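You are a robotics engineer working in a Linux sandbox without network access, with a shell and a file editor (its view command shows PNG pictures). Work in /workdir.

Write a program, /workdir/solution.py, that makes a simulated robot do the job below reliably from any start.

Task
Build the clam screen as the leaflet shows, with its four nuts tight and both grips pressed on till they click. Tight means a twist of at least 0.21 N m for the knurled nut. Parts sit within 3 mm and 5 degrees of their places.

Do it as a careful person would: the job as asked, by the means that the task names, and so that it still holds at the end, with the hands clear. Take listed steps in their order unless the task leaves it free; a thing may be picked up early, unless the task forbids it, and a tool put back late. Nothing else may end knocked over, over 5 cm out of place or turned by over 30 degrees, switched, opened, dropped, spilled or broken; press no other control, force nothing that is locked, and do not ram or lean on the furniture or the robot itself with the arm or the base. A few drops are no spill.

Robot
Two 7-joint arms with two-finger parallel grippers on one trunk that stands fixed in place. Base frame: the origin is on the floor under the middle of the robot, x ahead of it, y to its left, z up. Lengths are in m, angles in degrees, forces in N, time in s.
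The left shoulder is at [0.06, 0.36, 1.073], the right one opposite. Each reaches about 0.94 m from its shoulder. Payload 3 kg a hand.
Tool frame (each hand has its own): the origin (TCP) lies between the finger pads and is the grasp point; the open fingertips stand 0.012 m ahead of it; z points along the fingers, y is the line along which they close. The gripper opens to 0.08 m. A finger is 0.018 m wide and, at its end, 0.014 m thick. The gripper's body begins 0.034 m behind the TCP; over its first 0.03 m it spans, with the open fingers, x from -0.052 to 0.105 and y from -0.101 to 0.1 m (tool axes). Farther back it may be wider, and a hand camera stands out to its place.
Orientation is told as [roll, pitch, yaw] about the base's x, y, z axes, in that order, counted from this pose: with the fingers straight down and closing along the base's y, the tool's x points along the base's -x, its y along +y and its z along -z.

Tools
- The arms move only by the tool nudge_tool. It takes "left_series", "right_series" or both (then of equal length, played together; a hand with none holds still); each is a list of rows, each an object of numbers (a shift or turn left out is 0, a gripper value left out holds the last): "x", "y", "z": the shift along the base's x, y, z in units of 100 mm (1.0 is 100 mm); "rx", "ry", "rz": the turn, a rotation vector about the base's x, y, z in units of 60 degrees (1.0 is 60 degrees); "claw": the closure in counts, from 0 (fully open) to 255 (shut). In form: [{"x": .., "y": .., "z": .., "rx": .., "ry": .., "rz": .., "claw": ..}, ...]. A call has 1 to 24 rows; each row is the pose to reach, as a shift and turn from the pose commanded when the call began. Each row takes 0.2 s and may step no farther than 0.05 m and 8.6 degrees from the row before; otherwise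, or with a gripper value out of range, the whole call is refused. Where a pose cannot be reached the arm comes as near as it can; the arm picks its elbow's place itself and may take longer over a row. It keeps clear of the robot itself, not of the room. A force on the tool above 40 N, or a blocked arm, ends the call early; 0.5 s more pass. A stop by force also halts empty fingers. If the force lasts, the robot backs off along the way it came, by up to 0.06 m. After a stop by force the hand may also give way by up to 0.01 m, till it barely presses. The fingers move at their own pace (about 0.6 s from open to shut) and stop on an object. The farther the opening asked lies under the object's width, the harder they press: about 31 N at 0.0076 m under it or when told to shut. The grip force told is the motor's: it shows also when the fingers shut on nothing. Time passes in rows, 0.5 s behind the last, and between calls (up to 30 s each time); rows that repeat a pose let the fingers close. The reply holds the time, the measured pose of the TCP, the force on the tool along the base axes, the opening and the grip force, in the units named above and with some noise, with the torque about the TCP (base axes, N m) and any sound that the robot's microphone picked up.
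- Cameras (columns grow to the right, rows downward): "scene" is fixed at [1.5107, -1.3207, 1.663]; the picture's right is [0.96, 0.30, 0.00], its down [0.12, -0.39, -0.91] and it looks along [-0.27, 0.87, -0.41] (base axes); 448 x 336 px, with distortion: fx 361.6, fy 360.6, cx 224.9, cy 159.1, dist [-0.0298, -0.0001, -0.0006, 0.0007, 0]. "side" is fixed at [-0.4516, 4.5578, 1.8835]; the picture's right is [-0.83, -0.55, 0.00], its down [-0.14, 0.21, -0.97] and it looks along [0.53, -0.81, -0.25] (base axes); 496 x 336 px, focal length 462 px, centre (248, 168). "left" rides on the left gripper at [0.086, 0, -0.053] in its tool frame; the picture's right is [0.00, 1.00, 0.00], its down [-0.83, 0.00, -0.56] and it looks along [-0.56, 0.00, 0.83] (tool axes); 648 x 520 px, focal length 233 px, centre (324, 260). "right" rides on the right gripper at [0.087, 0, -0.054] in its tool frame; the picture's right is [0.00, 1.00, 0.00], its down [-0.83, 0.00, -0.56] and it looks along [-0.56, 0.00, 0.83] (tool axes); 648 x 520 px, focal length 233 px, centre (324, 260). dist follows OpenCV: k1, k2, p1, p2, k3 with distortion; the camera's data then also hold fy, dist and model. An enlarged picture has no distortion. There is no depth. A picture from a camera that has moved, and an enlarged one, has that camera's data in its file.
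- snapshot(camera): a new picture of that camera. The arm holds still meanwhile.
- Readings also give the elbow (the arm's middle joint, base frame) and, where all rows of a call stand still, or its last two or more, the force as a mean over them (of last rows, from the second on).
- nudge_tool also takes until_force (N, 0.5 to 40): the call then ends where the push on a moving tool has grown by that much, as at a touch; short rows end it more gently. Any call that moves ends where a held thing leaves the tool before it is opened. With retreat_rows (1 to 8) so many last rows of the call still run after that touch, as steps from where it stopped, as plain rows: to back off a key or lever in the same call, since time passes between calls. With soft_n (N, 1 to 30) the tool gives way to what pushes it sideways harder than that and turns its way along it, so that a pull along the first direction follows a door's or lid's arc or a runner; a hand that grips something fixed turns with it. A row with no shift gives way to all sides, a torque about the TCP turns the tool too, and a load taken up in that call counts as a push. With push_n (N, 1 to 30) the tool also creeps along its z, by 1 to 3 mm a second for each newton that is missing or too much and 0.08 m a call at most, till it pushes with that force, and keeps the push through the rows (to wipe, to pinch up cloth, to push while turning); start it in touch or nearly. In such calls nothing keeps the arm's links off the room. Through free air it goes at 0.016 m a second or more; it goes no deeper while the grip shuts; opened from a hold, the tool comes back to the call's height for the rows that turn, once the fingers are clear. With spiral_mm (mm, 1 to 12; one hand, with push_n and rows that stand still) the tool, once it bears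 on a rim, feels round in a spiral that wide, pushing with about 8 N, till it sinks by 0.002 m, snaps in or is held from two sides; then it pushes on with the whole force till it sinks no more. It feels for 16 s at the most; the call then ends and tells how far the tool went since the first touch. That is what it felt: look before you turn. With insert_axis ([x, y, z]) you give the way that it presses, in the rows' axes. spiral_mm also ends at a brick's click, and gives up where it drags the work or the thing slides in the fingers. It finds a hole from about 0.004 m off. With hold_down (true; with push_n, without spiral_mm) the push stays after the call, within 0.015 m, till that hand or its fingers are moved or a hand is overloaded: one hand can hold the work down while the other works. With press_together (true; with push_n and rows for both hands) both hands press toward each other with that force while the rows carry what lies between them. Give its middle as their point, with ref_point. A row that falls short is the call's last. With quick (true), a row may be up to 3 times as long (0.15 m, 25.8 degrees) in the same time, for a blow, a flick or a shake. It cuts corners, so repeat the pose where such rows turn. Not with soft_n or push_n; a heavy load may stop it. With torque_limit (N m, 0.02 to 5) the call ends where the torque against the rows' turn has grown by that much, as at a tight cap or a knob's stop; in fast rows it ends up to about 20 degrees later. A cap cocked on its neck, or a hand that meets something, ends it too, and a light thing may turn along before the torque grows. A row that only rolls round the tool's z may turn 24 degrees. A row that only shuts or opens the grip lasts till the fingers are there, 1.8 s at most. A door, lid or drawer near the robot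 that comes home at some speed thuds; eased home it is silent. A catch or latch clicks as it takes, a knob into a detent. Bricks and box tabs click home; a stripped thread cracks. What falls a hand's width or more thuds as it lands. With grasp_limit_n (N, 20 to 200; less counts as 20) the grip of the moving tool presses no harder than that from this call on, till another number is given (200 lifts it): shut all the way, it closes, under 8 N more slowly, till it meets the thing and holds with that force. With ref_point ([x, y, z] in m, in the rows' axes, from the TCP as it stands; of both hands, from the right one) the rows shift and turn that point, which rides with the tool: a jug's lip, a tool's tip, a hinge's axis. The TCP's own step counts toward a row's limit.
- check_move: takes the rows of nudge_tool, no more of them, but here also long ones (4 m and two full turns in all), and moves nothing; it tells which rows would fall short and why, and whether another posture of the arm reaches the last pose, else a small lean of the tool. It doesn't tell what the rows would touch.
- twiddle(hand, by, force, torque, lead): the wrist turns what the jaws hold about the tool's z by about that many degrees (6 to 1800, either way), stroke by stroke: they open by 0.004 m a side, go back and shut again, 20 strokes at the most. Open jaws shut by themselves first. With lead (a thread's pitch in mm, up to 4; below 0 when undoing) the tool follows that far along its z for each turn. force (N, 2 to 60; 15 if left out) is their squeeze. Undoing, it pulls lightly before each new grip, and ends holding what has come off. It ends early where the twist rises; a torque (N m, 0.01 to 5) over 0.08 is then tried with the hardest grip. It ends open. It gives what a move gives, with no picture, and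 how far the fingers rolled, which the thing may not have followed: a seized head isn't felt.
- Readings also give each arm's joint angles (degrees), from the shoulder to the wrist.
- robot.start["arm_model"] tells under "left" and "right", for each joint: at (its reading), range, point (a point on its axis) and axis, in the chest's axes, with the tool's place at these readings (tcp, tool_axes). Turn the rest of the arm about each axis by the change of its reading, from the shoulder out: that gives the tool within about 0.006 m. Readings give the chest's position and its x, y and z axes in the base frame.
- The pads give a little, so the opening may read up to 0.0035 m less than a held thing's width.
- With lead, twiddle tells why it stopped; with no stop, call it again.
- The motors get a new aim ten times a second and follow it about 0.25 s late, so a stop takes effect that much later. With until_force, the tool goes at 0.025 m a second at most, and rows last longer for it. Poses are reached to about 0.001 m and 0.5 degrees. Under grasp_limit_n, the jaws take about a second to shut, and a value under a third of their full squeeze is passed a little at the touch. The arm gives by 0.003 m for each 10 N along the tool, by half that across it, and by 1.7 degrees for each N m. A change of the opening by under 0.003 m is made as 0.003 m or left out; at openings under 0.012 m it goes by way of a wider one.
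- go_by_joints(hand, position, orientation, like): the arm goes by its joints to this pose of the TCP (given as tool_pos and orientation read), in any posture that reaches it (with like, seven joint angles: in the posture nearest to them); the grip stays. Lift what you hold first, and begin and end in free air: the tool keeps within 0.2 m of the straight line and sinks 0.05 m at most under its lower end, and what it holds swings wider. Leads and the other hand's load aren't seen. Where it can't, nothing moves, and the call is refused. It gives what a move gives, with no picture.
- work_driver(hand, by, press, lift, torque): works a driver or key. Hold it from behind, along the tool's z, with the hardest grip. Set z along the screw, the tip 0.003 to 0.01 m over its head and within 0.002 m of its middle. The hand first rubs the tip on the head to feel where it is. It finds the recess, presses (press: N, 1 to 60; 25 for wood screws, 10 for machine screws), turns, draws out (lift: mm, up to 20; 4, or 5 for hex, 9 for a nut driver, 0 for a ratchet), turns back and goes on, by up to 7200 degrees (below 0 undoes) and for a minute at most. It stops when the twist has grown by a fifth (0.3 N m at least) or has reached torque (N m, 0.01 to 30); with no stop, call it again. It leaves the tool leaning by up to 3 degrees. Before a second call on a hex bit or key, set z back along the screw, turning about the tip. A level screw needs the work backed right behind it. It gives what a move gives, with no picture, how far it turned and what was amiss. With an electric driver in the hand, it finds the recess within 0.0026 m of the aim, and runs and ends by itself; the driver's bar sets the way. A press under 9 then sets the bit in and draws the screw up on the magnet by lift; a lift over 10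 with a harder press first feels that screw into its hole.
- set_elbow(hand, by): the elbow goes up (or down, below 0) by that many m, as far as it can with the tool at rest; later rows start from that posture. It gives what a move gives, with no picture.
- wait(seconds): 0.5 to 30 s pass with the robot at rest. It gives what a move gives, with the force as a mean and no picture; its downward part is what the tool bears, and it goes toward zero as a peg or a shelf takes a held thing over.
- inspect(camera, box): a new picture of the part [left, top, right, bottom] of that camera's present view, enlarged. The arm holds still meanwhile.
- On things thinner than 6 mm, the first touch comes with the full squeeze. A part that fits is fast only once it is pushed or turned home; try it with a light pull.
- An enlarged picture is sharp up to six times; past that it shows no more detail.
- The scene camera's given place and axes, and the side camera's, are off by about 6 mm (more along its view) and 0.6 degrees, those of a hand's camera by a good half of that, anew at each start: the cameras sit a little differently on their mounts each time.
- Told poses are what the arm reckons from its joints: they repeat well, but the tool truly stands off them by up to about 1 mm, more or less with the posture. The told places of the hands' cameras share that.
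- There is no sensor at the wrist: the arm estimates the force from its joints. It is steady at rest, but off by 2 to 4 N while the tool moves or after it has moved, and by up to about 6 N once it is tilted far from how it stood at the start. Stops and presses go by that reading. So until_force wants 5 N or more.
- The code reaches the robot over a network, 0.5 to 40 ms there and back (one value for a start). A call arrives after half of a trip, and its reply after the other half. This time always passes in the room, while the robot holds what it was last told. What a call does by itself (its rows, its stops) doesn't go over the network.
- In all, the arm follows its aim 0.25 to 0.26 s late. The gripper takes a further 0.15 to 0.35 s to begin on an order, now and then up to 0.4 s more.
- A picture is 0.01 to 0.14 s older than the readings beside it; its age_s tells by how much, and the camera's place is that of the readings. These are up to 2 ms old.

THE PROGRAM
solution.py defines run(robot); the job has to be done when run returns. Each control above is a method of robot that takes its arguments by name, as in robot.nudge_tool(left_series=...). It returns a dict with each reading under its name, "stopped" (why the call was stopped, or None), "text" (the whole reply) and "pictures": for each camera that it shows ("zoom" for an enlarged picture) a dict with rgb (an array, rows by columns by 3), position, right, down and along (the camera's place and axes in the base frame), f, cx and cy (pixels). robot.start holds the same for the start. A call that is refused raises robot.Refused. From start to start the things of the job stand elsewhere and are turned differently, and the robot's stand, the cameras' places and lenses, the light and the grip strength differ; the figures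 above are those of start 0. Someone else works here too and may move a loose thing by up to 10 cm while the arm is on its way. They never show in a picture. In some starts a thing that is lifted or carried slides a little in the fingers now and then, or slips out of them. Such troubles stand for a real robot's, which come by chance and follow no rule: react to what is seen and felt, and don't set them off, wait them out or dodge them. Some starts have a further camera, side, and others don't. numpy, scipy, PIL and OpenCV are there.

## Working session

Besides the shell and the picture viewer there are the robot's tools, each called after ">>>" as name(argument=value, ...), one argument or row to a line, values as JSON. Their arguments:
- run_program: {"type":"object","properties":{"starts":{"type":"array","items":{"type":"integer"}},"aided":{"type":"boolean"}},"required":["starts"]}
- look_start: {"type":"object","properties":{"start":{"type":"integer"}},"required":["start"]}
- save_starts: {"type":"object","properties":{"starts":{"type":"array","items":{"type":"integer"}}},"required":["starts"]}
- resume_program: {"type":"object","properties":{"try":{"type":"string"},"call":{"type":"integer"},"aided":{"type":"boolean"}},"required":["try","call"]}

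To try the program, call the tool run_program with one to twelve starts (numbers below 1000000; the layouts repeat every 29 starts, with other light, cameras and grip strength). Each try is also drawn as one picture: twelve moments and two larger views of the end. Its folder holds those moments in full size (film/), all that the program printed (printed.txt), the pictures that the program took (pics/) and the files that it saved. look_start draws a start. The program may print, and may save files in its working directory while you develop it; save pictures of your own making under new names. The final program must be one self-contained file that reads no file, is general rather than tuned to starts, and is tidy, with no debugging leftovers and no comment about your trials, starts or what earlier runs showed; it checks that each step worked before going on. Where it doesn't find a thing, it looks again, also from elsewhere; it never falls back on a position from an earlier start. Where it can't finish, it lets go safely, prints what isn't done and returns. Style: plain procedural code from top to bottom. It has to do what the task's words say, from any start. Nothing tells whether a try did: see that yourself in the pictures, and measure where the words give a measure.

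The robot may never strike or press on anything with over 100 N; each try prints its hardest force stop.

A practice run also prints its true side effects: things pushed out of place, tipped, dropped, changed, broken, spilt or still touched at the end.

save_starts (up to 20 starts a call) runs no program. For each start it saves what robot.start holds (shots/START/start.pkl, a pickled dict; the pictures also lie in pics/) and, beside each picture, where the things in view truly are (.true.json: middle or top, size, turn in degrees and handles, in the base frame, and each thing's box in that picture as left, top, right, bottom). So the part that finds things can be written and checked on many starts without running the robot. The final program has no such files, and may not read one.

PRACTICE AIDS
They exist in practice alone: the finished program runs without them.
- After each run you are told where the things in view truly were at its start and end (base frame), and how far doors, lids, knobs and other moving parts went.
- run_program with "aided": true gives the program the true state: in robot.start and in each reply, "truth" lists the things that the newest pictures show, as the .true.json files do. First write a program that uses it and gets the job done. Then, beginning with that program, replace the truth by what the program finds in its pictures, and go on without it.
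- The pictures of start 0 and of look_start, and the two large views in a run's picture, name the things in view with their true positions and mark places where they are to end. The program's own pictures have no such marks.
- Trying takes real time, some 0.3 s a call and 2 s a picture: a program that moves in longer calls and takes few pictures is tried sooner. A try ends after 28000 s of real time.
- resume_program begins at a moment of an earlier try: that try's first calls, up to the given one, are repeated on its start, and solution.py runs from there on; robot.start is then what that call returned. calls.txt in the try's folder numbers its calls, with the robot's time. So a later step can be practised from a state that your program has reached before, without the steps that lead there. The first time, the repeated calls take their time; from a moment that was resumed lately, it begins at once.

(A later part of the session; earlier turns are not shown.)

```bash
cd /workdir && cat src/60_plan.py src/70_handle.py
```

```text
# ---------------------------------------------------------------- room for the hands

def lattice(*spans, step):
    return np.stack(np.meshgrid(*[np.linspace(a, b, 1 + math.ceil((b - a) / step)) for a, b in spans]), -1).reshape(-1, 3)


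def stamp(top, points):
    np.maximum.at(top, cell_of(points), points[:, 2])


def solid(part):
    points = lattice(*[(-size / 2, size / 2) for size in SIZE[part['kind']]], step=0.0016)
    if part['kind'] == 'nut':
        points = points[np.hypot(points[:, 0], points[:, 1]) < 0.0141]
    if part['kind'] == 'bar':
        points = points[np.hypot(points[:, 1], points[:, 2]) < 0.0061]
    if part['kind'] == 'frame':
        points = points[(np.abs(points[:, 0]) > 0.126) | (np.abs(points[:, 1]) > 0.073)]
        points = np.concatenate([points] + [lattice((u - r, u + r), (v - r, v + r), (z, z), step=0.0016)
                                            for u, v, r, z in STUDS + PEGS])
    return placed(part, points)


def heights(parts):
    top = S['ground'].copy()
    for part in parts:
        stamp(top, solid(part))
    return top


def around(part):
    """Heights of all but one loose part; to get at a lodged nut, the fingertips may touch what it rests on."""
    others = [other for other in S['loose'] if other is not part] + [S['frame']] + [on_frame(seat) for seat in built()]
    return heights(others) - 0.002 * (part['kind'] == 'lodged')


def finger_points(width):
    return np.array([(x, sign * (width / 2 + t * thickness), z) for x in (-0.009, -0.003, 0.003, 0.009) for sign in (1, -1)
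                     for z, thickness in ((0.012, 0.014), (0.002, 0.015), (-0.008, 0.018), (-0.02, 0.024), (-0.03, 0.028))
                     for t in (0, 0.25, 0.5, 0.75, 1)])


BODY = np.concatenate([
    lattice((-0.021, 0.021), (-0.101, 0.101), (-0.034, -0.034), step=0.008),
    lattice((-0.032, 0.032), (-0.103, 0.103), (-0.055, -0.055), step=0.008),
    lattice((0.08, 0.095), (-0.017, 0.017), (-0.048, -0.048), step=0.008),
    lattice((0.035, 0.105), (-0.017, 0.017), (-0.062, -0.062), step=0.008),
    lattice((0.113, 0.113), (-0.017, 0.017), (-0.09, -0.076), step=0.008),
    lattice((-0.052, -0.03), (-0.03, 0.03), (-0.09, -0.043), step=0.008),
    [(*towards(a)[:2] * radius, z) for a in range(0, 360, 10)
     for radius, z in ((0.048, -0.11), (0.06, -0.15), (0.09, -0.2), (0.08, -0.25))]])


def room(top, poses, width):
    """Height by which the hand clears everything in each pose, less the margins wanted."""
    points, axes = np.array([p for p, _ in poses]), np.array([r for _, r in poses])
    least = []
    for shape, spread, margin in ((finger_points(width), 3, 0.0012), (BODY, 7, 0.005)):
        hand = points[:, None] + shape @ axes.transpose(0, 2, 1)
        least.append((hand[..., 2] - ndimage.maximum_filter(top, spread)[cell_of(hand)]).min(1) - margin)
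    return np.minimum(*least)


def strain(hand, poses, top, width):
    """Cost of each pose: infinite where the hand doesn't fit or reach, small where it does with ease and hasn't failed."""
    cost = np.full(len(poses), np.inf)
    free = np.flatnonzero(room(top, poses, width) > 0)
    if len(free):
        slack = postures(hand, [poses[i] for i in free])[1]
        cost[free] = np.where(slack > 1, (np.maximum(25 - slack, 0) / 12) ** 2 + ramp(slack, 60, 0) / 4, np.inf)
    points, axes = np.array([p for p, _ in poses]), np.array([r for _, r in poses])
    for _, point, tried in [entry for entry in S['tried'] if entry[0] == hand]:
        cost += 2 * ramp(np.linalg.norm(points - point, axis=1), 0.016, 0.006) * ramp(angle_between(axes, tried), 40, 0)
    return cost


def reach_from(hand, points):
    return np.hypot(points[..., 0] - 0.06, points[..., 1] - 0.36 * SIDE[hand])


# ---------------------------------------------------------------- where the frame goes

def frame_points(places, local):
    """World points of the frame's local points, for each place (x, y, yaw)."""
    cos, sin = np.cos(np.radians(places[..., 2:])), np.sin(np.radians(places[..., 2:]))
    u, v = np.asarray(local).T[:2]
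    return np.stack([places[..., :1] + cos * u - sin * v, places[..., 1:2] + sin * u + cos * v], -1)


def stretch(places):
    """The longest reach that building on the frame asks of an arm there."""
    studs = frame_points(places, STUDS)
    strips = reach_from('left', frame_points(places, [(u, v) for v in (-0.085, 0.085) for u in (-0.06, 0.06)]))
    bars = reach_from('right', frame_points(places, [(-0.099, 0), (0.099, 0)])) - 0.03
    return np.max([np.minimum(reach_from('left', studs), reach_from('right', studs)).max(-1),
                   strips.reshape(-1, 2, 2).min(-1).max(-1), bars.max(-1)], 0)


def movable(part):
    return part['kind'] in ('grip', *TILT) and not part.get('stuck')


def plan_slide():
    """The best straight slide of the frame: its places along the way, or None if none helps."""
    start = place_of(S['frame'])
    fixed = heights([part for part in S['loose'] if not movable(part)]) > TABLE + 0.001
    gap = ndimage.distance_transform_edt(~fixed) * CELL
    outline = lattice((-0.15, 0.15), (-0.097, 0.097), (0, 0), step=0.008)
    outline = outline[(np.abs(outline[:, 0]) > 0.149) | (np.abs(outline[:, 1]) > 0.096)]
    places = np.stack(np.meshgrid(np.arange(0.58, 0.9, 0.005), np.arange(-0.25, 0.2, 0.01), start[2] + np.arange(-100, 101, 2.5)),
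                      -1).reshape(-1, 3)
    places = places[stretch(places) < min(stretch(start[None])[0] - 0.005, 0.83)]
    cells = cell_of(frame_points(places, outline))
    clear, inland = gap[cells].min(1), S['top'][cells].min(1)
    cost = (np.maximum(stretch(places), 0.745) + 0.02 * np.hypot(*(places - start)[:, :2].T)
            + 0.00005 * np.abs(places[:, 2] - start[2])
            + 0.3 * np.maximum(0.025 - clear, 0) + 0.3 * np.maximum(0.012 - inland, 0))
    for part in filter(movable, S['loose']):
        cost += 0.002 * (np.linalg.norm(frame_points(places, outline[::3]) - part['at'][:2], axis=-1).min(1) < 0.04)
    cost[(clear < 0.008) | (inland <= 0)] = np.inf
    tight = min(gap[cell_of(frame_points(start, outline))].min() - 0.002, 0.008)
    for i in np.argsort(cost)[:np.isfinite(cost).sum()]:
        way = np.linspace(start, places[i], 25)
        if gap[cell_of(frame_points(way, outline))].min() >= tight:
            return way
    return None


def hand_cloud(point, axes):
    arm = [(0, 0, -z) for z in (0.2, 0.25, 0.3)]
    return point + np.concatenate([BODY[::5], arm]) @ axes.T


def plan_drag(first, last):
    """Poses at which the two hands take a post each, and hold it at the end, to slide the frame between two places."""
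    frames = [make_frame(place) for place in (first, last)]
    tops = [heights(S['loose'] + [frame] + [on_frame(seat, frame) for seat in built()]) for frame in frames]
    options = {}
    for hand in SIDE:
        options[hand] = []
        for u, v, _, tip in STUDS + PEGS:
            ends = [placed(frame, (u, v, tip - (0.008 if built() or not v else 0.018))) for frame in frames]
            ahead = bearing(hand, ends[0])
            grips = [(tool(ahead + side * SIDE[hand], pitch), abs(pitch) / 100)
                     for side in range(0, 241, 30) for pitch in (-20, 0, 15, 30, 42)]
            cost = np.array([extra for _, extra in grips])
            for end, top in zip(ends, tops):
                near = np.linalg.norm(GRID[..., :2] - end[:2], axis=-1) < 0.009
                cost += strain(hand, [(end, axes) for axes, _ in grips], np.where(near, TABLE, top), 0.024)
            options[hand] += [(c, ends, axes) for c, (axes, _) in zip(cost, grips) if np.isfinite(c)]
    pairs = [(left[0] + right[0] + 10 * max(0.27 - np.linalg.norm(left[1][0] - right[1][0]), 0), left[1:], right[1:])
             for left in options['left'] for right in options['right']
             if np.linalg.norm(left[1][0] - right[1][0]) > 0.15 and all(left[1][i][1] > right[1][i][1] + 0.1 for i in (0, 1))]
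    for _, left, right in sorted(pairs, key=lambda pair: pair[0]):
        if all(cdist(hand_cloud(left[0][i], left[1]), hand_cloud(right[0][i], right[1])).min() > 0.07 for i in (0, 1)):
            return dict(left=left, right=right)
    return None


# ---------------------------------------------------------------- how to hold a part

def make_hold(kind, along, side, pitch, roll, tip, opening, cost):
    """A way to hold a part, as its place in the tool's frame.

    The fingertips stand `tip` above its middle and `along` towards the camera's side.
    A round part may be taken with the hand turned about it; `level` gives its axes with that turn taken out.
    """
    axes = tool(side, pitch, roll)
    rise = tip + 0.012 * math.cos(math.radians(pitch)) + 0.009 * abs(math.sin(math.radians(pitch)))
    tcp = along * towards(side) - rise * tool(side, 0, roll)[:, 2]
    square = {'nut': side, 'upturned': 180 * (pitch > 0)}.get(kind, side - wrap(side, 90))
    width = SIZE[kind][int(square % 180 != 90)]
    return dict(kind=kind, at=-axes.T @ tcp, axes=axes.T, level=tool(square, pitch).T, tcp=tcp, width=width,
                opening=width + opening, cost=cost + (0.014 - opening) * 100)


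def levelled(hold):
    return dict(hold, axes=hold['level'])


def nut_holds(kind):
    """Rows for moving a nut that lies on the table."""
    rows, tip = [], 0.0025 - rest_height(kind)
    for along in (-0.004, 0, 0.004):
        if kind == 'nut':
            rows += [(along, side, pitch, 0, tip, abs(pitch) / 60 + abs(along) * 250)
                     for side in range(0, 360, 10) for pitch in (-15, 0, 20, 35, 45)]
        elif kind == 'upturned':
            rows += [(along, side, pitch, 0, tip, 3 * (-30 < pitch < 48) + abs(along) * 250)
                     for side in range(0, 360, 10) for pitch in (-30, -15, 0, 20, 35, 48)]
        else:
            rows += [(along + 0.006 * towards(side)[0], side + askew, pitch, 0, tip,
                      3 * ((side, pitch) not in ((0, -30), (180, 48))) + abs(askew) / 8 + abs(along) * 500)
                     for side in range(0, 360, 90 if kind == 'on edge' else 180) for askew in range(-24, 25, 8)
                     for pitch in (-30, -15, 0, 20, 35, 48)]
    return rows


def disc_holds():
    """The ways to pinch the disc of a lodged nut, across its rim or its faces, with the fingertips `depth` past its middle."""
    grips = [(side, pitch, 0, depth, 0.028, cost) for side in range(0, 360, 15) for pitch in range(-180, 180, 15)
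             for depth, cost in ((0.007, 0), (0.003, 1.5), (-0.001, 4)) if depth > 0 or abs(wrap(pitch, 180)) < 50]
    grips += [(side, 0, roll, -0.007, 0.012, 4) for side in range(0, 360, 15) for roll in (-90, 90)]
    holds = []
    for side, pitch, roll, depth, width, cost in grips:
        axes, level = tool(side, pitch, roll), tool(0, np.clip(pitch, -20, 35))
        holds += [dict(kind='lodged', at=(along, 0, 0.012 - depth) - 0.003 * axes[2], axes=axes.T, level=level.T, width=width,
                       opening=width + opening, cost=cost + abs(along) * 250 + (0.014 - opening) * 100)
                  for along in (-0.004, 0, 0.004) for opening in (0.014, 0.007)]
    return holds


def holds_for(kind, building):
    """The ways to hold a part for building it in, or for only moving it."""
    if kind == 'lodged':
        return disc_holds()
    if kind == 'nut' and building:
        rows = [(0, side, 0, 0, -0.0065, 0) for side in range(0, 360, 15)]
    elif kind in TILT:
        rows = nut_holds(kind)
    elif kind == 'grip' and building:
        rows = [(0.011, 180, pitch, roll, -0.009, abs(pitch + 25) / 10 + abs(roll) / 10)
                for pitch in (-30, -25, -18) for roll in (-12, 0, 12)]
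    elif kind == 'grip':
        rows = [(along, side, pitch, roll, -0.008, abs(pitch) / 60 + abs(roll) / 20 + abs(along) * 60)
                for along in (-0.019, -0.01, 0, 0.01, 0.019) for side in (0, 180) for pitch in (-20, 0, 20, 35, 45)
                for roll in (-18, 0, 18)]
        rows += [(along, side, pitch, 0, -0.008, 1 + abs(pitch) / 60 + abs(along) * 250)
                 for along in (-0.008, -0.004, 0, 0.004, 0.008) for side in (90, 270) for pitch in (-20, 0, 20, 35, 45)]
    elif kind in ('tipped', 'edged'):
        rows = [(along, side, pitch, 0, tip, abs(pitch) / 25 + abs(along) * 20 + tip * 100) for side in (0, 180)
                for along in (-0.115, -0.0825, -0.05, -0.0165, 0.0165, 0.05, 0.0825, 0.115)
                for pitch in (-8, 0, 8) for tip in (0.004, 0.006)]
    elif kind == 'bar':
        rows = [(along, side, pitch, roll, tip, abs(pitch) / 20 + abs(roll) / 15 + cost + (tip + 0.006) * 200)
                for along, cost in ((-0.045, 6), (-0.015, 0.9), (0, 0.3), (0.008, 0), (0.02, 0.5), (0.045, 5))
                for side in (0, 180) for pitch in (-12, 0, 15)
                for roll in (-23, -18, -10, 0, 10, 18, 23) for tip in (-0.006, -0.004)]
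    else:
        tips = (-0.006, -0.004, 0.003) if kind == 'blue' else (-0.003, -0.001)
        rows = [(along, side, pitch, 0, tip, abs(pitch) / 25 + cost + (tip - tips[0]) * 1000) for side in (0, 180)
                for along, cost in ((0.144, 12), (0.135, 10), (0.12, 8), (0.1, 3), (0.0825, 0.8), (0.066, 0.3), (0.05, 0),
                                    (0.0165, 2), (-0.0165, 3), (-0.05, 4), (-0.0825, 9), (-0.115, 13))
                for pitch in (-22, -15, -8, 0, 10, 20, 30, 40) for tip in tips]
    return [make_hold(kind, *row[:5], opening, row[5]) for row in rows for opening in (0.014, 0.007)]


def tool_pose(part, hold):
    axes = part['axes'] @ hold['axes'].T
    return part['at'] - axes @ hold['at'], axes


def carried(hand):
    point, axes = pose(hand)
    return dict(S['hold'][hand], at=point + axes @ S['hold'][hand]['at'], axes=axes @ S['hold'][hand]['axes'])


def ways_to_take(hand, part, building):
    """The holds with which the hand gets at the part where it lies, each with its whole cost, best first."""
    top = around(part)
    holds = holds_for(part['kind'], building)
    if part['kind'] == 'lodged':
        leans = np.degrees(np.arccos(np.clip([-hold['axes'][2] @ part['axes'][2] for hold in holds], -1, 1)))
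        holds = [dict(hold, cost=hold['cost'] + lean / 15) for hold, lean in zip(holds, leans) if lean < 50]
    ways = []
    for opening in set(hold['opening'] for hold in holds):
        some = [hold for hold in holds if hold['opening'] == opening]
        poses = [tool_pose(part, hold) for hold in some]
        cost = strain(hand, poses, top, opening) + 3 * reach_from(hand, part['at'])
        ways += [dict(hold, cost=hold['cost'] + c) for hold, c in zip(some, cost) if np.isfinite(c)]
    return sorted(ways, key=lambda hold: hold['cost'])


def best_way(hand, holds, goals, top):
    """The cheapest (cost, hold, goal) that sets a part down at one of the goals."""
    pairs = [(hold, goal) for hold in holds for goal in goals]
    if not pairs:
        return np.inf, None, None
    poses = [tool_pose(dict(goal, at=goal['at'] + UP * 0.003), levelled(hold)) for hold, goal in pairs]
< truncated lines 280-408 >
...  for mark in sorted(marks, key=lambda mark: np.linalg.norm(marks - mark, axis=1).sum()):
        poses = []
        for side, pitch, roll, pixel in ((20, 42, 0, (324, 280)), (20, 0, 0, (324, 110)), (60, 0, 25, (450, 260)),
                                         (100, 0, -25, (200, 260)), (130, 30, 0, (324, 130)), (180, -25, 0, (324, 280)),
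                                         (180, 0, 0, (324, 110)), (240, 0, 0, (324, 280))):
            axes = tool(bearing(hand, mark) + side * sign, pitch, roll * sign)
            point = eye_pose(mark, axes, 0.1, pixel)[0]
            ray = eye_pose(mark, axes, 1.1, pixel)[0] - point
            poses.append((point + ray * max(0.06, (0.84 - point[2]) / ray[2]), axes))
        plans.append([p for p, slack in zip(poses, postures(hand, poses)[1]) if slack > 5 and p[0][0] < 0.82])
    sights = []
    for point, axes in max(plans, key=len):
        travel(hand, point, axes)
        view = look(hand)
        for i, mark in enumerate(marks):
            if in_sight(view, mark + lattice((-0.02, 0.02), (-0.02, 0.02), (0, 0), step=0.02)[None]).all():
                found = hole_at(view, mark, 0.014)
                if found is not None and np.linalg.norm(found - view['eye']) < 0.35:
                    sights.append((view, i, project(view, found), np.linalg.norm(found - view['eye']) / view['f']))

    def misses(x):
        places = marks + np.c_[x[7:].reshape(-1, 2), np.zeros(len(marks))]
        seen = [(project(mounted(view, x), places[i]) - pixel) * scale / 0.0003 for view, i, pixel, scale in sights]
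        return np.concatenate(seen + [x / np.r_[[0.005] * 3, [0.01] * 3, 0.002, [0.02] * (len(x) - 7)]])

    result = least_squares(misses, np.zeros(7 + 2 * len(marks)), loss='soft_l1', x_scale=1e-3)
    doubt = np.sqrt(np.diag(np.linalg.inv(result.jac.T @ result.jac)))  #D
    e = np.hypot(*result.fun[:2 * len(sights)].reshape(-1, 2).T) * 0.3  #D
    note('cal', hand, [len(p) for p in plans], len(sights), (result.x[:3] * 1000).round(1), np.degrees(result.x[3:6]).round(2), 'dz %.1f' % (result.x[6] * 1000), 'res %.2f %.2f' % (np.median(e), e.max()), 'sd', (doubt[:7] * 1000).round(1))  #D
    S['mount'][hand], S['sag'][hand] = result.x[:6], result.x[6]
    S['aim'][hand] = pose(hand)


# ---------------------------------------------------------------- taking and setting down

def viewing_axes(hand, point):
    """Tool axes for looking at a point with the wrist not straight and the arm not stretched."""
    return tool(bearing(hand, point) + 25 * SIDE[hand], np.interp(reach_from(hand, point), (0.55, 0.85), (8, 34)))


def from_above(hand, mark):
    """A list with a picture of a point from above, or an empty one if the arm cannot take it."""
    spot = eye_pose(mark, viewing_axes(hand, mark), 0.2, (324, 230))
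    if postures(hand, [spot])[1][0] < 10:
        return []
    travel(hand, *spot, 0.08)
    return [look(hand)]


def close_views(hand, part, point, axes):
    """Pictures from beside and from above a grasp, where the hand then stays.

    A fallen nut, and the near end of a strip, are first seen from higher up.
    """
    views = []
    if part['kind'] in ('blue', 'red', 'edged', *FALLEN):
        ends = placed(part, np.outer((1, -1), (0.1 * (part['kind'] not in FALLEN), 0, 0)))
        views = from_above(hand, ends[reach_from(hand, ends).argmin()])
    above = point + UP * 0.085
    aside = unit(at_height(axes[:, 1], 0)) * 0.07
    behind = above - at_height(axes[:, 2], 0) * 0.06
    for spot in (min(behind + aside, behind - aside, key=lambda p: reach_from(hand, p)), above):
        travel(hand, spot, axes, 0.08)
        views.append(look(hand))
    return views


def refit(views, part):
    """The part as close views show it; one that is about at the table's height rests on it."""
    if part['kind'] in TILT:
        part = fit_lie(without(views, built('nut')), part, 0.03 if part['kind'] in FALLEN else 0.012)
    if part['kind'] in FALLEN:
        return part
    if part['kind'] in ('blue', 'tipped'):
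        found = fit_notched(views, part, 0.007)
    elif part['kind'] in ('red', 'edged'):
        found = fit_clamp(views, part, 0.007)
    elif part['kind'] == 'grip':
        found = fit_grip(views, part, 0.006)
    else:
        found = fit(views, part, 0.007, (0.003, 0.1) if part['kind'] == 'nut' else (0.02, 5))
    rest = {'nut': 0.729, 'grip': 0.732, 'tipped': 0.731}.get(found['kind'], 0)
    if abs(found['at'][2] - rest) < 0.004:
        found = fit(views, dict(found, at=at_height(found['at'], rest)), 0.003, (0.00002, 0.1))
    if part['kind'] != 'nut' or views[-1]['tool'][1][2, 2] > -0.95:
        return resting(found)
    hole = hole_at(views[-1], found['at'] + UP * 0.009, 0.003)
    return dict(found, seen=found['seen'] * (found['miss'] < 0.8)) if hole is None else dict(found, at=hole - UP * 0.009)


def take(hand, part, hold):
    """Looks closely at a loose part, grips it and checks the grip; False if it lies otherwise than planned."""
    views = close_views(hand, part, *tool_pose(part, hold))
    found = refit(views, part)
    note('take', hand, brief(part), '->', brief(found), errors(found), 'hold', hold['at'], hold['opening'], hold['cost'])  #D
    if found['seen'] < 0.45:
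        S['tried'].append((hand, *tool_pose(part, hold)))
        S['in_vain'].append(part['at'])
        raise Trouble('a %s is not where it was seen' % NAME[part['kind']])
    if found['kind'] == 'blue' and not notches_up(views, found):
        raise Trouble('a notched strip lies upside down')
    planned, planned_axes = tool_pose(part, hold)
    part.update(found)
    lodged = part['kind'] == hold['kind'] == 'lodged'
    fresh = ways_to_take(hand, part, False) if lodged else []
    if fresh:
        hold = fresh[0]
        planned, planned_axes = tool_pose(part, hold)
    point, axes = tool_pose(part, hold)
    change = max(np.linalg.norm(point - planned) / 0.012, angle_between(axes, planned_axes) / 9)
    fits = np.isfinite(strain(hand, [(point, axes)], around(part), hold['opening'])[0])
    if part['kind'] != hold['kind'] or change > (2.5 if fits else 1):
        return False
    S['tried'].append((hand, point, axes))
    move(hand, point + 0.03 * (-axes[:, 2] if lodged else UP), axes, hold['opening'], step=0.015)
    if advance(hand, point, step=0.005, until_force=9) and pose(hand)[0][2] > point[2] + 0.003:
        raise Trouble('the fingers do not get round the %s' % NAME[part['kind']])
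    S['loose'] = [other for other in S['loose'] if other is not part]
    S['hold'][hand] = levelled(hold)
    S['origin'][hand] = carried(hand)
    set_jaws(hand, 0)
    show(hand, 'gripped')  #D
    if not holds_it(hand):
        S['in_vain'].append(part['at'])
        set_jaws(hand, hold['opening'])
        S['hold'][hand] = None
        raise Trouble('the fingers do not find the %s' % NAME[hold['kind']])
    return True


def holds_it(hand):
    hold = S['hold'][hand]
    width, leeway = (0.021, 0.012) if hold['kind'] == 'lodged' else (hold['width'], 0.004)
    return abs(reading(hand, 'gripper_width') + 0.001 - width) < leeway


def check_hold(hand):
    if not holds_it(hand):
        raise Trouble('the fingers do not hold the %s' % NAME[S['hold'][hand]['kind']])


def lift(hand):
    move(hand, S['aim'][hand][0] + UP * 0.02, step=0.005)
    check_hold(hand)


def let_go(hand, play_room):
    set_jaws(hand, min(reading(hand, 'gripper_width') + 0.001 + play_room, 0.08))
    S['hold'][hand] = None
    move(hand, S['aim'][hand][0] + UP * 0.04, step=0.02)


def back_out(hand):
    """Draws the opened fingers off a part along their own line."""
    S['hold'][hand] = None
    move(hand, S['aim'][hand][0] - S['aim'][hand][1][:, 2] * 0.05, step=0.01)


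def carry(hand, goal):
    """Carries what the hand holds to a free place and lowers it there."""
    point, axes = tool_pose(goal, S['hold'][hand])
    travel(hand, point + UP * 0.035, axes)
    if reading(hand, 'gripper_width') < 0.002:
        raise Trouble('the %s has left the fingers' % NAME[goal['kind']])
    advance(hand, point + UP * 0.0005, step=0.004, until_force=7)
    show(hand, 'set')  #D


def set_down(hand, goal):
    carry(hand, goal)
    S['loose'].append(goal.get('after', goal))
    let_go(hand, 0.012)


def stand_up(strip):
    """Lays a tipped strip across the frame, rolled so far that it sinks onto its base as the fingers open."""
    goals = []
    for sign in [np.sign(seat['at'][1]) for seat in S['seats'] if seat['kind'] == 'blue' and not seat['filled']]:
        flat = S['frame']['axes'] @ spin(90 - 90 * sign)
        edge, axes = placed(S['frame'], (0, 0.062 * sign, 0.01)), flat @ turn([math.radians(42), 0, 0])
        goals.append(dict(kind='tipped', at=edge + axes @ (0, 0.008, 0.011), axes=axes,
                          after=dict(kind='blue', at=edge + flat @ (0, -0.011, 0.008), axes=flat)))
    cost, hold, goal, hand = best_plan(strip, goals, around(strip))
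    if not np.isfinite(cost):
        raise Trouble('a notched strip cannot be stood up')
    note('standup', cost, hand, brief(goal), hold['at'])  #D
    if take(hand, strip, hold):
        lift(hand)
        S['tried'].append((hand, *tool_pose(goal, hold)))
        carry(hand, goal)
        look(hand)  #D
        for width in (0.025, 0.04, 0.06):
            set_jaws(hand, width)
        back_out(hand)
        S['loose'].append(goal['after'])


def leant(strip, sign):
    """A clamp strip that stands on edge, rolled about its foot towards one side so far that it must fall."""
    axes, foot = strip['axes'] @ turn([math.radians(-30 * sign), 0, 0]), np.array([0, 0.0045 * sign, -0.011])
    return dict(strip, at=placed(strip, foot) - axes @ foot + UP * 0.001, axes=axes, sign=sign)


def topple(strip):
    """Lets a clamp strip that stands on edge fall flat, towards its freer side."""
    top = around(strip)
    goals = [dict(leant(strip, sign), cost=100 * top[footprint(dict(strip, at=placed(strip, (0, 0.02 * sign, 0))), 0.01)].mean())
             for sign in (1, -1)]
    cost, hold, goal, hand = best_plan(strip, goals, top)
    if not np.isfinite(cost):
        raise Trouble('a clamp strip cannot be laid flat')
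    if take(hand, strip, hold):
        advance(hand, *tool_pose(leant(strip, goal['sign']), hold), step=0.003, until_force=12)
        set_jaws(hand, 0.016)
        back_out(hand)
        look(hand); note('toppled', errors(strip))  #D
        take_stock(survey_views())


def shift_part(part, users, keep_out):
    """Moves a small part to a free spot, handy for the first of the arms `users` that it can; False if there is no way."""
    top = around(part)
    ways = {hand: ways_to_take(hand, part, False)[:30:3] for hand in SIDE if reach_from(hand, part['at']) < 0.89}
    for user in users:
        plans = [(*best_way(hand, ways[hand], shift_goals(part, hand, user, top, keep_out), top), hand) for hand in ways]
        cost, hold, goal, hand = min(plans, key=lambda plan: plan[0], default=(np.inf,) * 4)
        if np.isfinite(cost):
            note('shift', user, cost, brief(goal), goal['after']['kind'])  #D
            if take(hand, part, hold):
                lift(hand)
                set_down(hand, goal)
            return True
    return False


def drag_frame(first, last, grips):
    """Takes a post of the frame in each hand and slides it from one place to the other."""
    for hand in SIDE:
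        park(hand)
    starts = {hand: (ends[0], axes) for hand, (ends, axes) in grips.items()}
    together({hand: (point + UP * 0.1, axes) for hand, (point, axes) in starts.items()}, 0.04, 0.08)
    frame = fit([look(hand) for hand in SIDE], S['frame'], 0.006, rims=frame_rims())
    note('drag', brief(S['frame']), brief(frame), last)  #D
    if frame['seen'] < 0.35 or apart(frame, S['frame']) > 0.006:
        raise Trouble('the frame is not where it was seen')
    posts = {hand: (point - S['frame']['at']) @ S['frame']['axes'] for hand, (point, _) in starts.items()}
    first = np.r_[frame['at'][:2], first[2] + wrap(heading(frame['axes'][:, 0]) - first[2])]

    def poses_at(place, rise):
        frame = make_frame(place, rise)
        return {hand: (placed(frame, posts[hand]), starts[hand][1]) for hand in SIDE}

    together(poses_at(first, 0.04), 0.015, 0.026)
    together(poses_at(first, 0), 0.005, until_force=10)
    play({hand: [S['aim'][hand]] * 4 for hand in SIDE}, 0)
    for hand in SIDE: show(hand, 'post')  #D
    if not all(0.002 < reading(hand, 'gripper_width') < 0.011 for hand in SIDE):
        raise Trouble('the fingers missed a post of the frame')
    count = 3 + int((np.hypot(*(last - first)[:2]) + 0.003 * abs(last[2] - first[2])) / 0.009)
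    way = [poses_at(first, 0.004)] * 2 + [poses_at(place, 0.004) for place in np.linspace(first, last, count)]
    way += [poses_at(last, 0.002), poses_at(last, 0)]
    stopped = play({hand: [poses[hand] for poses in way] for hand in SIDE})['stopped']
    for hand in SIDE: show(hand, 'dragged')  #D
    if stopped:
        raise Trouble(stopped)
    play({hand: [S['aim'][hand]] * 4 for hand in SIDE}, 0.026)
    together(poses_at(last, 0.1), 0.03)
    S['frame'] = make_frame(last)
    S['frame'] = fit([look(hand) for hand in SIDE], S['frame'], 0.008, rims=frame_rims())
    note('dragged', brief(S['frame']))  #D
    together({hand: home(hand) for hand in SIDE}, 0.045)


def together(goals, step, width=None, **options):
    series = {hand: path(hand, S['aim'][hand], goal, step) for hand, goal in goals.items()}
    count = max(map(len, series.values())) + 1
    series = {hand: poses + poses[-1:] * (count - len(poses)) for hand, poses in series.items()}
    stopped = play(series, width, **options)['stopped']
    if stopped:
        raise Trouble(stopped)


def bring_frame():
    """Slides the frame to where the arms can work on it, clearing its way first; tells whether anything was moved."""
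    for count in range(12):
        start = place_of(S['frame'])
        way = plan_slide() if stretch(start[None])[0] > 0.775 else None
        if way is None:
            return count > 0
        swept = np.any([footprint(make_frame(place), 0.012) for place in way], 0)
        in_way = [part for part in filter(movable, S['loose']) if (footprint(part, 0) & swept).any()]
        if in_way:
            in_way.sort(key=lambda part: -part['at'][1])
            part = next((part for part in in_way if any(ways_to_take(hand, part, False) for hand in SIDE)), in_way[0])
            middle = np.median([other['at'][1] for other in loose(part['kind'])])
            users = ['left', 'right'] if part['at'][1] > middle else ['right', 'left']
            part['stuck'] = not shift_part(part, users, ndimage.binary_dilation(swept, iterations=3))
            continue
        for last in way[:3:-4]:
            grips = abs(last[2] - start[2]) < 50 and plan_drag(start, last)
            if grips:
                drag_frame(start, last, grips)
                break
        else:
            raise Trouble('the hands cannot get at the frame')
    return True
```

```bash
cd /workdir && cat src/80_build.py src/90_run.py
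```

```text
# ---------------------------------------------------------------- building

def make_seats():
    """The places of all parts in the order of the leaflet, in the frame's own axes."""
    seats = [make_part('blue', 0, v, 0.018, 0) for v in (-0.085, 0.085)]
    seats += [make_part('bar', 0.033 * i, 0, 0.022, 90) for i in range(-3, 4)]
    seats += [make_part('red', 0, v, 0.0305, 0) for v in (-0.085, 0.085)]
    seats += [make_part('nut', u, v, 0.044, 0) for u, v, _, _ in STUDS]
    seats += [dict(kind='grip', at=np.array([u, v, 0.040]), axes=turn([0, math.pi / 2, 0])) for u, v, _, _ in PEGS]
    return [dict(seat, filled=False, fast=seat['kind'] == 'bar') for seat in seats]


def seat_goal(seat, yaw, rise=0.):
    """The seat in the room, with its part turned and raised."""
    goal = on_frame(seat)
    return dict(goal, at=goal['at'] + UP * rise, axes=spin(yaw) @ goal['axes'], yaw=yaw)


def urgency(part):
    """1 for a loose part that lies on the frame, -1 for one that lies under another part, else 0."""
    ground = footprint(part, -0.002)
    if any((ground & footprint(other, -0.002)).any() for other in S['loose'] if other['at'][2] > part['at'][2]):
        return -1
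    return int((ground & footprint(S['frame'], 0)).any())


def plan_part(seat):
    """The most urgent and easiest (cost, hold, goal, hand, part) for filling a seat."""
    kind = seat['kind']
    goals = [seat_goal(seat, yaw, 0.008 * (kind == 'grip')) for yaw in range(0, 360, 20 if kind in ('nut', 'grip') else 180)]
    if kind == 'grip':
        # A hand that points away from the frame hides it from its camera.
        inward = unit(at_height(S['frame']['at'] - goals[0]['at'], 0))
        goals = [dict(goal, cost=6 * ramp(goal['axes'][:, 2] @ inward, 0.3, 0.9)) for goal in goals]
    plans = [(np.inf, None, None, None, None)]
    for part in loose(kind):
        top = around(part)
        for hand in SIDE:
            if reach_from(hand, part['at']) < 0.95:
                cost, hold, goal = best_way(hand, ways_to_take(hand, part, True)[:24 if kind == 'nut' else 200], goals, top)
                way = np.linalg.norm(part['at'] - goals[0]['at']) * (kind in ('nut', 'grip'))
                plans.append((cost + 4 * way - 20 * urgency(part), hold, goal, hand, part))
    return min(plans, key=lambda plan: plan[0])


def sight_held(hand, view):
    """Notes where a held strip or nut really sits in the fingers, and masks the held part in the view."""
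    check_hold(hand)
    hold, (point, axes) = S['hold'][hand], view['tool']
    if hold['kind'] in ('blue', 'red'):
        part = fit([view], carried(hand), 0.008, (0.01, 6), strip_rims(hold['kind']), 0.003)
        note('held', brief(part), 'shift', ((part['at'] - carried(hand)['at']) @ axes * 1000).round(2), Rotation.from_matrix(axes.T @ part['axes'] @ carried(hand)['axes'].T @ axes).as_rotvec(degrees=True).round(2))  #D
        if part['seen'] > 0.45 and np.linalg.norm((point - part['at']) @ part['axes'] - hold['tcp']) < 0.0055:
            S['hold'][hand] = dict(hold, at=(part['at'] - point) @ axes, axes=axes.T @ part['axes'])
    elif hold['kind'] == 'nut':
        depths = np.arange(0, 0.03, 0.0005)
        probes = point + np.array([[(0.0125, y, z) for z in depths] for y in (-0.0055, 0.0055)]) @ axes.T
        middle = depths[(sample(view, layer(view, ('brass',)), probes).max(0) > 0.5).argmin()] - 0.0035
        note('nut depth %.1f' % (middle * 1000))  #D
        if middle > hold['at'][2] + 0.0025:
            S['hold'][hand] = dict(hold, at=at_height(hold['at'], middle))
    note('carried', hold['kind'], errors(carried(hand)), 'w', reading(hand, 'gripper_width'), reading(hand, 'grasp_force'))  #D
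    view['hidden'] = [corners(carried(hand))]


def sight_frame(views):
    before = make_frame(place_of(S['frame']))
    frame = fit(views, before, 0.005, (0.00002, 0.01), frame_rims(), 0.0015)
    note('frame', brief(frame), errors(frame))  #D
    if frame['seen'] < 0.35 or apart(frame, before) > 0.008:
        raise Trouble('the frame is not where it was seen')
    S['frame'] = frame


def hover(hand, goal):
    """Goes to the pose over the frame that goal() gives, measuring the frame and any held part on the way."""
    point, axes = goal()
    kind = S['hold'][hand] and S['hold'][hand]['kind']
    back = at_height(axes[:, 0] * 0.04 * (kind in ('blue', 'red')) - axes[:, 2] * 0.05, 0.02)
    sides = sorted([unit(at_height(axes[:, 1], 0)) * sign * 0.045 for sign in (1, -1)],
                   key=lambda side: np.linalg.norm(point + side - S['frame']['at']))
    offsets = [back + side for side in sides] + [UP * 0.02 + side for side in sides] + [UP * 0.02]
    if kind in ('nut', 'grip'):
        coming = at_height(S['aim'][hand][0] - point, 0)
        offsets.insert(0, UP * 0.02 + coming * 0.045 / max(np.linalg.norm(coming), 0.045))
    within = postures(hand, [(point + offset, axes) for offset in offsets])[1] > 4
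    views = []
    for offset in (offsets[within.argmax() if within.any() else -1], 0):
        point, axes = goal()
        travel(hand, point + offset, axes)
        views.append(dict(look(hand), hidden=[]))
        if kind:
            sight_held(hand, views[-1])
        views[-1]['hidden'] += [corners(on_frame(seat)) for seat in built('bar', 'nut', 'grip')]
    sight_frame(views)
    move(hand, *goal())


def circle_down(hand, point, axes, radius):
    """Sinks in small circles, a strip swinging its far end too, so that the held part finds its post or notch."""
    hold = S['hold'][hand]
    strip = hold['kind'] in ('blue', 'red')
    pivot = axes @ max(placed(hold, [(0.135, 0, 0), (-0.135, 0, 0)]), key=lambda hole: hole[0]) * strip
    poses = []
    for i in range(1, 49 if strip else 25):
        swing = spin(0.55 * math.sin(i * math.pi / 6) * strip)
        poses.append((point + pivot - swing @ pivot + towards(45 * i) * radius - UP * 0.00029 * i, swing @ axes))
    return play({hand: poses}, until_force=13)['stopped']


def put_in(hand, seat, yaw):
    """Lowers the held part into its seat, a nut as far as its thread and a grip part of the way, and lets go."""
    def pose_over(rise):
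        return tool_pose(seat_goal(seat, yaw, rise), S['hold'][hand])

    # Heights over the seat: where the part meets its stud, notch or peg, how far it is lowered, and how far it must get.
    entry, end, enough = {'blue': (0.039, -0.001, 0.003), 'red': (0.023, -0.001, 0.003), 'bar': (0.010, 0, 0.0045),
                          'nut': (0.014, 0.004, 0.0095), 'grip': (0.023, 0.008, 0.013)}[seat['kind']]
    clear = 0.795 - corners(on_frame(seat))[:, 2].min()
    S['tried'].append((hand, *pose_over(0)))
    for radius in (0.0008, 0.0013, 0.0018):
        hover(hand, lambda: pose_over(clear))
        if not advance(hand, *pose_over(entry + 0.001), step=0.005, until_force=12):
            show(hand, 'entry')  #D
            circle_down(hand, *pose_over(entry + 0.001), radius)
            note('felt %.1f' % ((pose(hand)[0][2] - pose_over(0)[0][2]) * 1000), reading(hand, 'contact_force'), bool(S['reading']['stopped']))  #D
            advance(hand, *pose_over(end), step=0.003, until_force=8)
        note('down %.1f' % ((pose(hand)[0][2] - pose_over(0)[0][2]) * 1000), reading(hand, 'contact_force'), bool(S['reading']['stopped']))  #D
        check_hold(hand)
        if pose(hand)[0][2] - pose_over(0)[0][2] < enough:
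            break
        move(hand, at_height(pose(hand)[0], pose_over(clear + 0.02)[0][2]), step=0.005)
    else:
        raise Trouble('a %s does not go into its seat' % NAME[seat['kind']])
    seat['filled'] = True
    S['tried'] = []
    if seat['kind'] == 'nut':
        set_jaws(hand, 0.042)
        S['hold'][hand] = None
        screw_down(hand, seat)
    elif seat['kind'] == 'grip':
        let_go(hand, 0.02)
    else:
        let_go(hand, 0.007)
        seat['filled'] = is_seated([look(hand)], seat)
        if not seat['filled']:
            raise Trouble('a %s is not seen in its seat' % NAME[seat['kind']])


def draw_rack(hand):
    """Where bars lie beyond reach, draws their rack a little nearer by the bar just gripped; tells whether it did."""
    start = carried(hand)['at']
    others = [reach_from(hand, bar['at']) for bar in loose('bar') if np.linalg.norm(bar['at'] - start) < 0.3]
    if len(others) < 2 or max(others) < 0.852 or S['drawn']:
        return False
    S['drawn'] = True
    shift = towards(bearing(hand, start)) * -min(max(others) - 0.83, 0.042)
    move(hand, S['aim'][hand][0] + shift, step=0.003, until_force=20)
    show(hand, 'drawn')  #D
    S['origin'][hand] = carried(hand)
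    move(hand, S['aim'][hand][0] + towards(bearing(hand, start)) * 0.001)
    return True


def fill(seat):
    """Brings a part to its seat or, where none can be brought as things lie, makes that possible."""
    _, hold, goal, hand, part = plan_part(seat)
    kind = seat['kind']
    if hand:
        note('plan', _, hand, brief(part), brief(goal), np.degrees(split(hand, *tool_pose(part, hold))[0]).round())  #D
        if take(hand, part, hold):
            drawn = kind == 'bar' and draw_rack(hand)
            lift(hand)
            put_in(hand, seat, goal['yaw'])
            if drawn:
                take_stock(survey_views())
    elif not loose(kind):
        raise Trouble('a %s is not in sight' % NAME[kind])
    elif not bring_frame():
        users = sorted(SIDE, key=lambda hand: reach_from(hand, on_frame(seat)['at']))
        parts = sorted(loose(kind), key=lambda part: reach_from(users[0], part['at'])) if kind in ('nut', 'grip') else []
        if not parts:
            raise Trouble('the hands cannot get at a %s' % NAME[kind])
        if not any(shift_part(part, users, footprint(S['frame'], 0.03)) for part in parts):
            free_part(parts[0])


def way_out(part):
    """The direction in which a part that is hemmed in has most room; for a lodged nut, away from the frame's long side."""
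    if part['kind'] == 'lodged':
        return S['frame']['axes'][:, 1] * np.sign((S['frame']['at'] - part['at']) @ S['frame']['axes'][:, 1])
    gap = np.minimum(ndimage.distance_transform_edt(around(part) < TABLE + 0.001) * CELL, S['top'] - 0.02)
    trail = solid(part)[::20, None], np.array([[0.01], [0.02], [0.03]])
    return max(map(towards, range(0, 360, 20)), key=lambda way: np.minimum(gap[cell_of(trail[0] + trail[1] * way)], 0.03).mean())


def draw_clear(hand, part):
    """Sets the shut fingertips on a small part and draws it into the open; False if they cannot get at it."""
    points = placed(part, nut_shape(TILT[part['kind']]).reshape(-1, 3)) if part['kind'] in TILT else solid(part)
    crown, way = points[points[:, 2] > points[:, 2].max() - 0.0008].mean(0), way_out(part)
    poses = [(crown + way * ahead + UP * 0.012, tool(heading(way) + side, pitch))
             for pitch in (0, 20, 35) for ahead in (-0.005, 0, 0.005) for side in range(0, 360, 90)]
    costs = strain(hand, poses, around(part) + 0.004, 0) + np.repeat((0, 3, 6), 12)
    note('draw', way, costs.round(1))  #D
    if not np.isfinite(costs.min()):
        return False
    point, axes = poses[costs.argmin()]
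    travel(hand, point + UP * 0.03, axes, 0)
    advance(hand, point - UP * 0.003, step=0.003, until_force=5)
    touch = S['aim'][hand][0]
    play({hand: [(touch + way * 0.003 * max(i, 0), axes) for i in range(-4, 12)]}, push_n=6)
    show(hand, 'drawn')  #D
    move(hand, S['aim'][hand][0] + UP * 0.04, step=0.02)
    return True


def free_part(part):
    """Moves a fallen nut or a hemmed-in part to a free spot or, seeing no way to, looks closer and draws it clear."""
    hands = sorted(SIDE, key=lambda hand: reach_from(hand, part['at']))
    if shift_part(part, hands, footprint(S['frame'], 0.03)):
        return
    for _ in range(3):
        part.update(refit(close_views(hands[0], part, part['at'], viewing_axes(hands[0], part['at'])), part))
        note('closer', brief(part), errors(part))  #D
        if part['seen'] < 0.35:
            S['in_vain'].append(part['at'])
            raise Trouble('a %s is not where it was seen' % NAME[part['kind']])
        if any(ways_to_take(hand, part, False) for hand in hands) or not draw_clear(hands[0], part):
            break
        if part['kind'] != 'lodged':
            take_stock(survey_views())
            break


# ---------------------------------------------------------------- making fast

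def reach_for(seat, rise, width):
    """Brings the handier hand, pointing down, over a nut or grip on the frame; returns the hand."""
    point = on_frame(seat)['at'] + UP * rise
    top = heights(S['loose'] + [S['frame']] + [on_frame(other) for other in built() if other is not seat])
    options = []
    for hand in SIDE:
        poses = [(point, tool(bearing(hand, point) + side * SIDE[hand])) for side in range(45, 240, 15)]
        costs = strain(hand, poses, top, width) + reach_from(hand, point)
        options += [(cost, hand, axes) for cost, (_, axes) in zip(costs, poses)]
    cost, hand, axes = min(options, key=lambda option: option[0])
    if not np.isfinite(cost):
        raise Trouble('the hands cannot get at a %s on the frame' % NAME[seat['kind']])
    travel(hand, point + UP * 0.07, axes, width)
    S['tried'].append((hand, point, axes))
    hover(hand, lambda: (on_frame(seat)['at'] + UP * (rise + 0.05), axes))
    return hand


def screw_down(hand, seat):
    """Runs down and tightens the nut between the open fingers, keeping their tips well above the clamp strip."""
    level = on_frame(seat)['at'][2]
    for _ in range(7):
        move(hand, at_height(S['aim'][hand][0], level + 0.011), step=0.005)
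        snug = act('twiddle', hand=hand, by=1800, lead=1.0, torque=TIGHT)['stopped']
        S['aim'][hand] = pose(hand)
        show(hand, 'twiddle')  #D
        if reading(hand, 'gripper_width') < 0.03:
            raise Trouble('a nut is not between the fingers')
        unwind(hand)
        if snug and tighten(hand, at_height(S['aim'][hand][0], level + 0.008)):
            seat['fast'] = True
            move(hand, S['aim'][hand][0] + UP * 0.04, step=0.02)
            return
    raise Trouble('a nut does not get tight')


def tighten(hand, point):
    """Turns a snug nut on with the hardest grip till the pads slip; tells whether the twist is then a tight nut's."""
    start = tool(bearing(hand, point) + 135 * SIDE[hand] + 30)
    felt = []
    for limit in [{}] * 4 + [dict(torque_limit=TIGHT)] * 3:
        move(hand, point, start, 0.042)
        if abs(set_jaws(hand, 0) - SIZE['nut'][0]) > 0.004:
            raise Trouble('a nut is not between the fingers')
        force = reading(hand, 'grasp_force')  #D
        felt.append(bool(play({hand: [(point, spin(-8 * i) @ start) for i in range(1, 7)]}, **limit)['stopped']))
        set_jaws(hand, 0.042)
    look(hand); note('twists', force, felt, [t['yaw'] for t in _T['truth'] if t['name'] == 'knurled nut' and np.linalg.norm(t['centre'] - point) < 0.02])  #D
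    return sum(felt[4:]) >= 2


def press_home(seat):
    """Presses the grip that stands on its peg with the fingertips till it clicks."""
    hand = reach_for(seat, 0.045, 0)
    head = on_frame(seat)['at'] + UP * 0.044
    move(hand, head + UP * 0.028, step=0.01, until_force=12)
    touched = advance(hand, head - UP * 0.006, step=0.003, until_force=6)
    note('touch %.1f' % ((pose(hand)[0][2] - head[2]) * 1000), touched, S['sounds'][-60:])  #D
    seat['filled'] = bool(touched)
    for push in (24, 30, 30) if touched else ():
        play({hand: [S['aim'][hand]] * 12}, push_n=push)
        note('pressed %.1f' % ((pose(hand)[0][2] - head[2]) * 1000), reading(hand, 'contact_force'))  #D
        seat['fast'] = S['sounds'].count('snap') > sum(other['fast'] for other in built('grip'))
        if seat['fast']:
            break
    move(hand, head + UP * 0.04, step=0.02)
    settle(hand)
    if not seat['fast']:
        raise Trouble('a grip does not click home')


def check_strip(seat):
    """Makes sure that a strip is down on both its studs; if one end rides on a stud's tip, it counts as loose again."""
    goal = on_frame(seat)
    hand = min(SIDE, key=lambda hand: np.linalg.norm(S['aim'][hand][0] - goal['at']))
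    views = [view for mark in placed(goal, [(0.06, 0, 0), (-0.06, 0, 0)]) for view in from_above(hand, mark)]
    found = fit(views, goal, 0.005, (0.01, 5)) if views else goal
    note('flat', len(views), brief(found), ((corners(found) - corners(goal))[::4, 2] * 1000).round(1))  #D
    seat['filled'] = seat['fast'] = (corners(found) - corners(goal))[:, 2].max() < 0.011
    if not seat['filled']:
        S['loose'].append(found)


def fasten(seat):
    if seat['kind'] == 'grip':
        press_home(seat)
    elif seat['kind'] == 'nut':
        hand = reach_for(seat, 0.011, 0.042)
        move(hand, on_frame(seat)['at'] + UP * 0.011, step=0.005, until_force=9)
        screw_down(hand, seat)
    else:
        check_strip(seat)


# ---------------------------------------------------------------- the job

def get_ready(shift):
    """Raises the hands, learns the table and calibrates the hands' cameras."""
    together({hand: home(hand) for hand in SIDE}, 0.045, 0.08)
    views = survey_views(shift)
    for view in views[::2]:
        learn_table(view)
    S['top'] = table_top(views)
    marks = [at_height(nut['at'], 0.738) for nut in find_nuts(views, S['top'] > 0) if nut['seen'] > 0.3]
    if not marks:
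        raise Trouble('no nut is in sight')
    for hand in reversed(SIDE):
        calibrate(hand, np.array(marks))
    views = [mounted(view) for view in views]
    S['top'] = table_top(views)
    take_stock(views)


def put_back(hand):
    """Sets what the hand holds down where it came from or, if it cannot get there, gently on what lies below."""
    try:
        carry(hand, S['origin'][hand])
    except Trouble:
        if reading(hand, 'gripper_width') > 0.002:
            if not S['top'][cell_of(carried(hand)['at'])]:
                raise
            with contextlib.suppress(Trouble):
                advance(hand, at_height(pose(hand)[0], TABLE), step=0.004, until_force=7)
    let_go(hand, 0.012)


def free_hands():
    """Puts back what a hand still holds, and takes the hands out of the work."""
    for hand in SIDE:
        S['aim'][hand] = pose(hand)
    act('wait', seconds=1)
    for hand in SIDE:
        if S['hold'][hand] and reading(hand, 'gripper_width') > 0.002:
            put_back(hand)
        S['hold'][hand] = None
        if pose(hand)[0][2] < 0.82:
            with contextlib.suppress(Trouble):
                let_go(hand, 0.007)
        unwind(hand)
    for hand in SIDE:
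        park(hand)


def work_on(seat):
    """Does the next thing that brings a seat nearer to holding its part fast."""
    if seat['filled']:
        fasten(seat)
        return
    if not built():
        bring_frame()
    fallen = [nut for nut in loose(*FALLEN) if seat['kind'] == 'nut' or urgency(nut) > 0]
    if loose('tipped') and 1 not in map(urgency, loose('blue')):
        stand_up(loose('tipped')[0])
    elif loose('edged') and seat['kind'] == 'red' and not loose('red'):
        topple(loose('edged')[0])
    elif fallen:
        free_part(fallen[0])
    else:
        fill(seat)


def build():
    """Takes the leaflet's steps in their order."""
    for seat in S['seats']:
        steps = 0
        while not (seat['filled'] and seat['fast']):
            steps += 1
            if steps > 11:
                raise Trouble('the work does not advance')
            work_on(seat)
        if steps and len(built(seat['kind'])) == NEEDED[seat['kind']]: checkpoint(seat['kind'])  #D


def run(robot):
    S.update(robot=robot, reading=robot.start, sounds='', usual={}, seats=make_seats(), loose=[], tried=[], origin={},
             ground=np.full(GRID.shape[:2], TABLE), mount={hand: np.zeros(6) for hand in SIDE},
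             sag=dict.fromkeys(SIDE, 0.), hold=dict.fromkeys(SIDE), drawn=False, in_vain=[])
    S['aim'] = {hand: pose(hand) for hand in SIDE}
    work()  #D
def work():  #D
    robot = S['robot']  #D
    setbacks = []
    while next_seat() and setbacks.count(len(built())) < 6:
        shift = (0, -0.03, -0.055, 0.03)[len(setbacks) % 4]
        try:
            if 'frame' in S:
                free_hands()
                take_stock(survey_views(shift))
            else:
                get_ready(shift)
            checkpoint('stock%d' % len(setbacks))  #D
            build()
        except (Trouble, robot.Refused, ValueError, cv2.error) as trouble:
            note('TROUBLE', trouble, where())  #D
            print('Looking again:', str(trouble).split(';')[0])
            setbacks.append(len(built()))
    for _ in range(3):
        try:
            free_hands()
            break
        except (Trouble, robot.Refused) as trouble:
            print('The hands are not clear yet:', trouble)
    left = [NAME[seat['kind']] for seat in S['seats'] if not (seat['filled'] and seat['fast'])]
    print('Not in place or not fast: %s.' % ', '.join(left) if left else 'The screen is built.')
```

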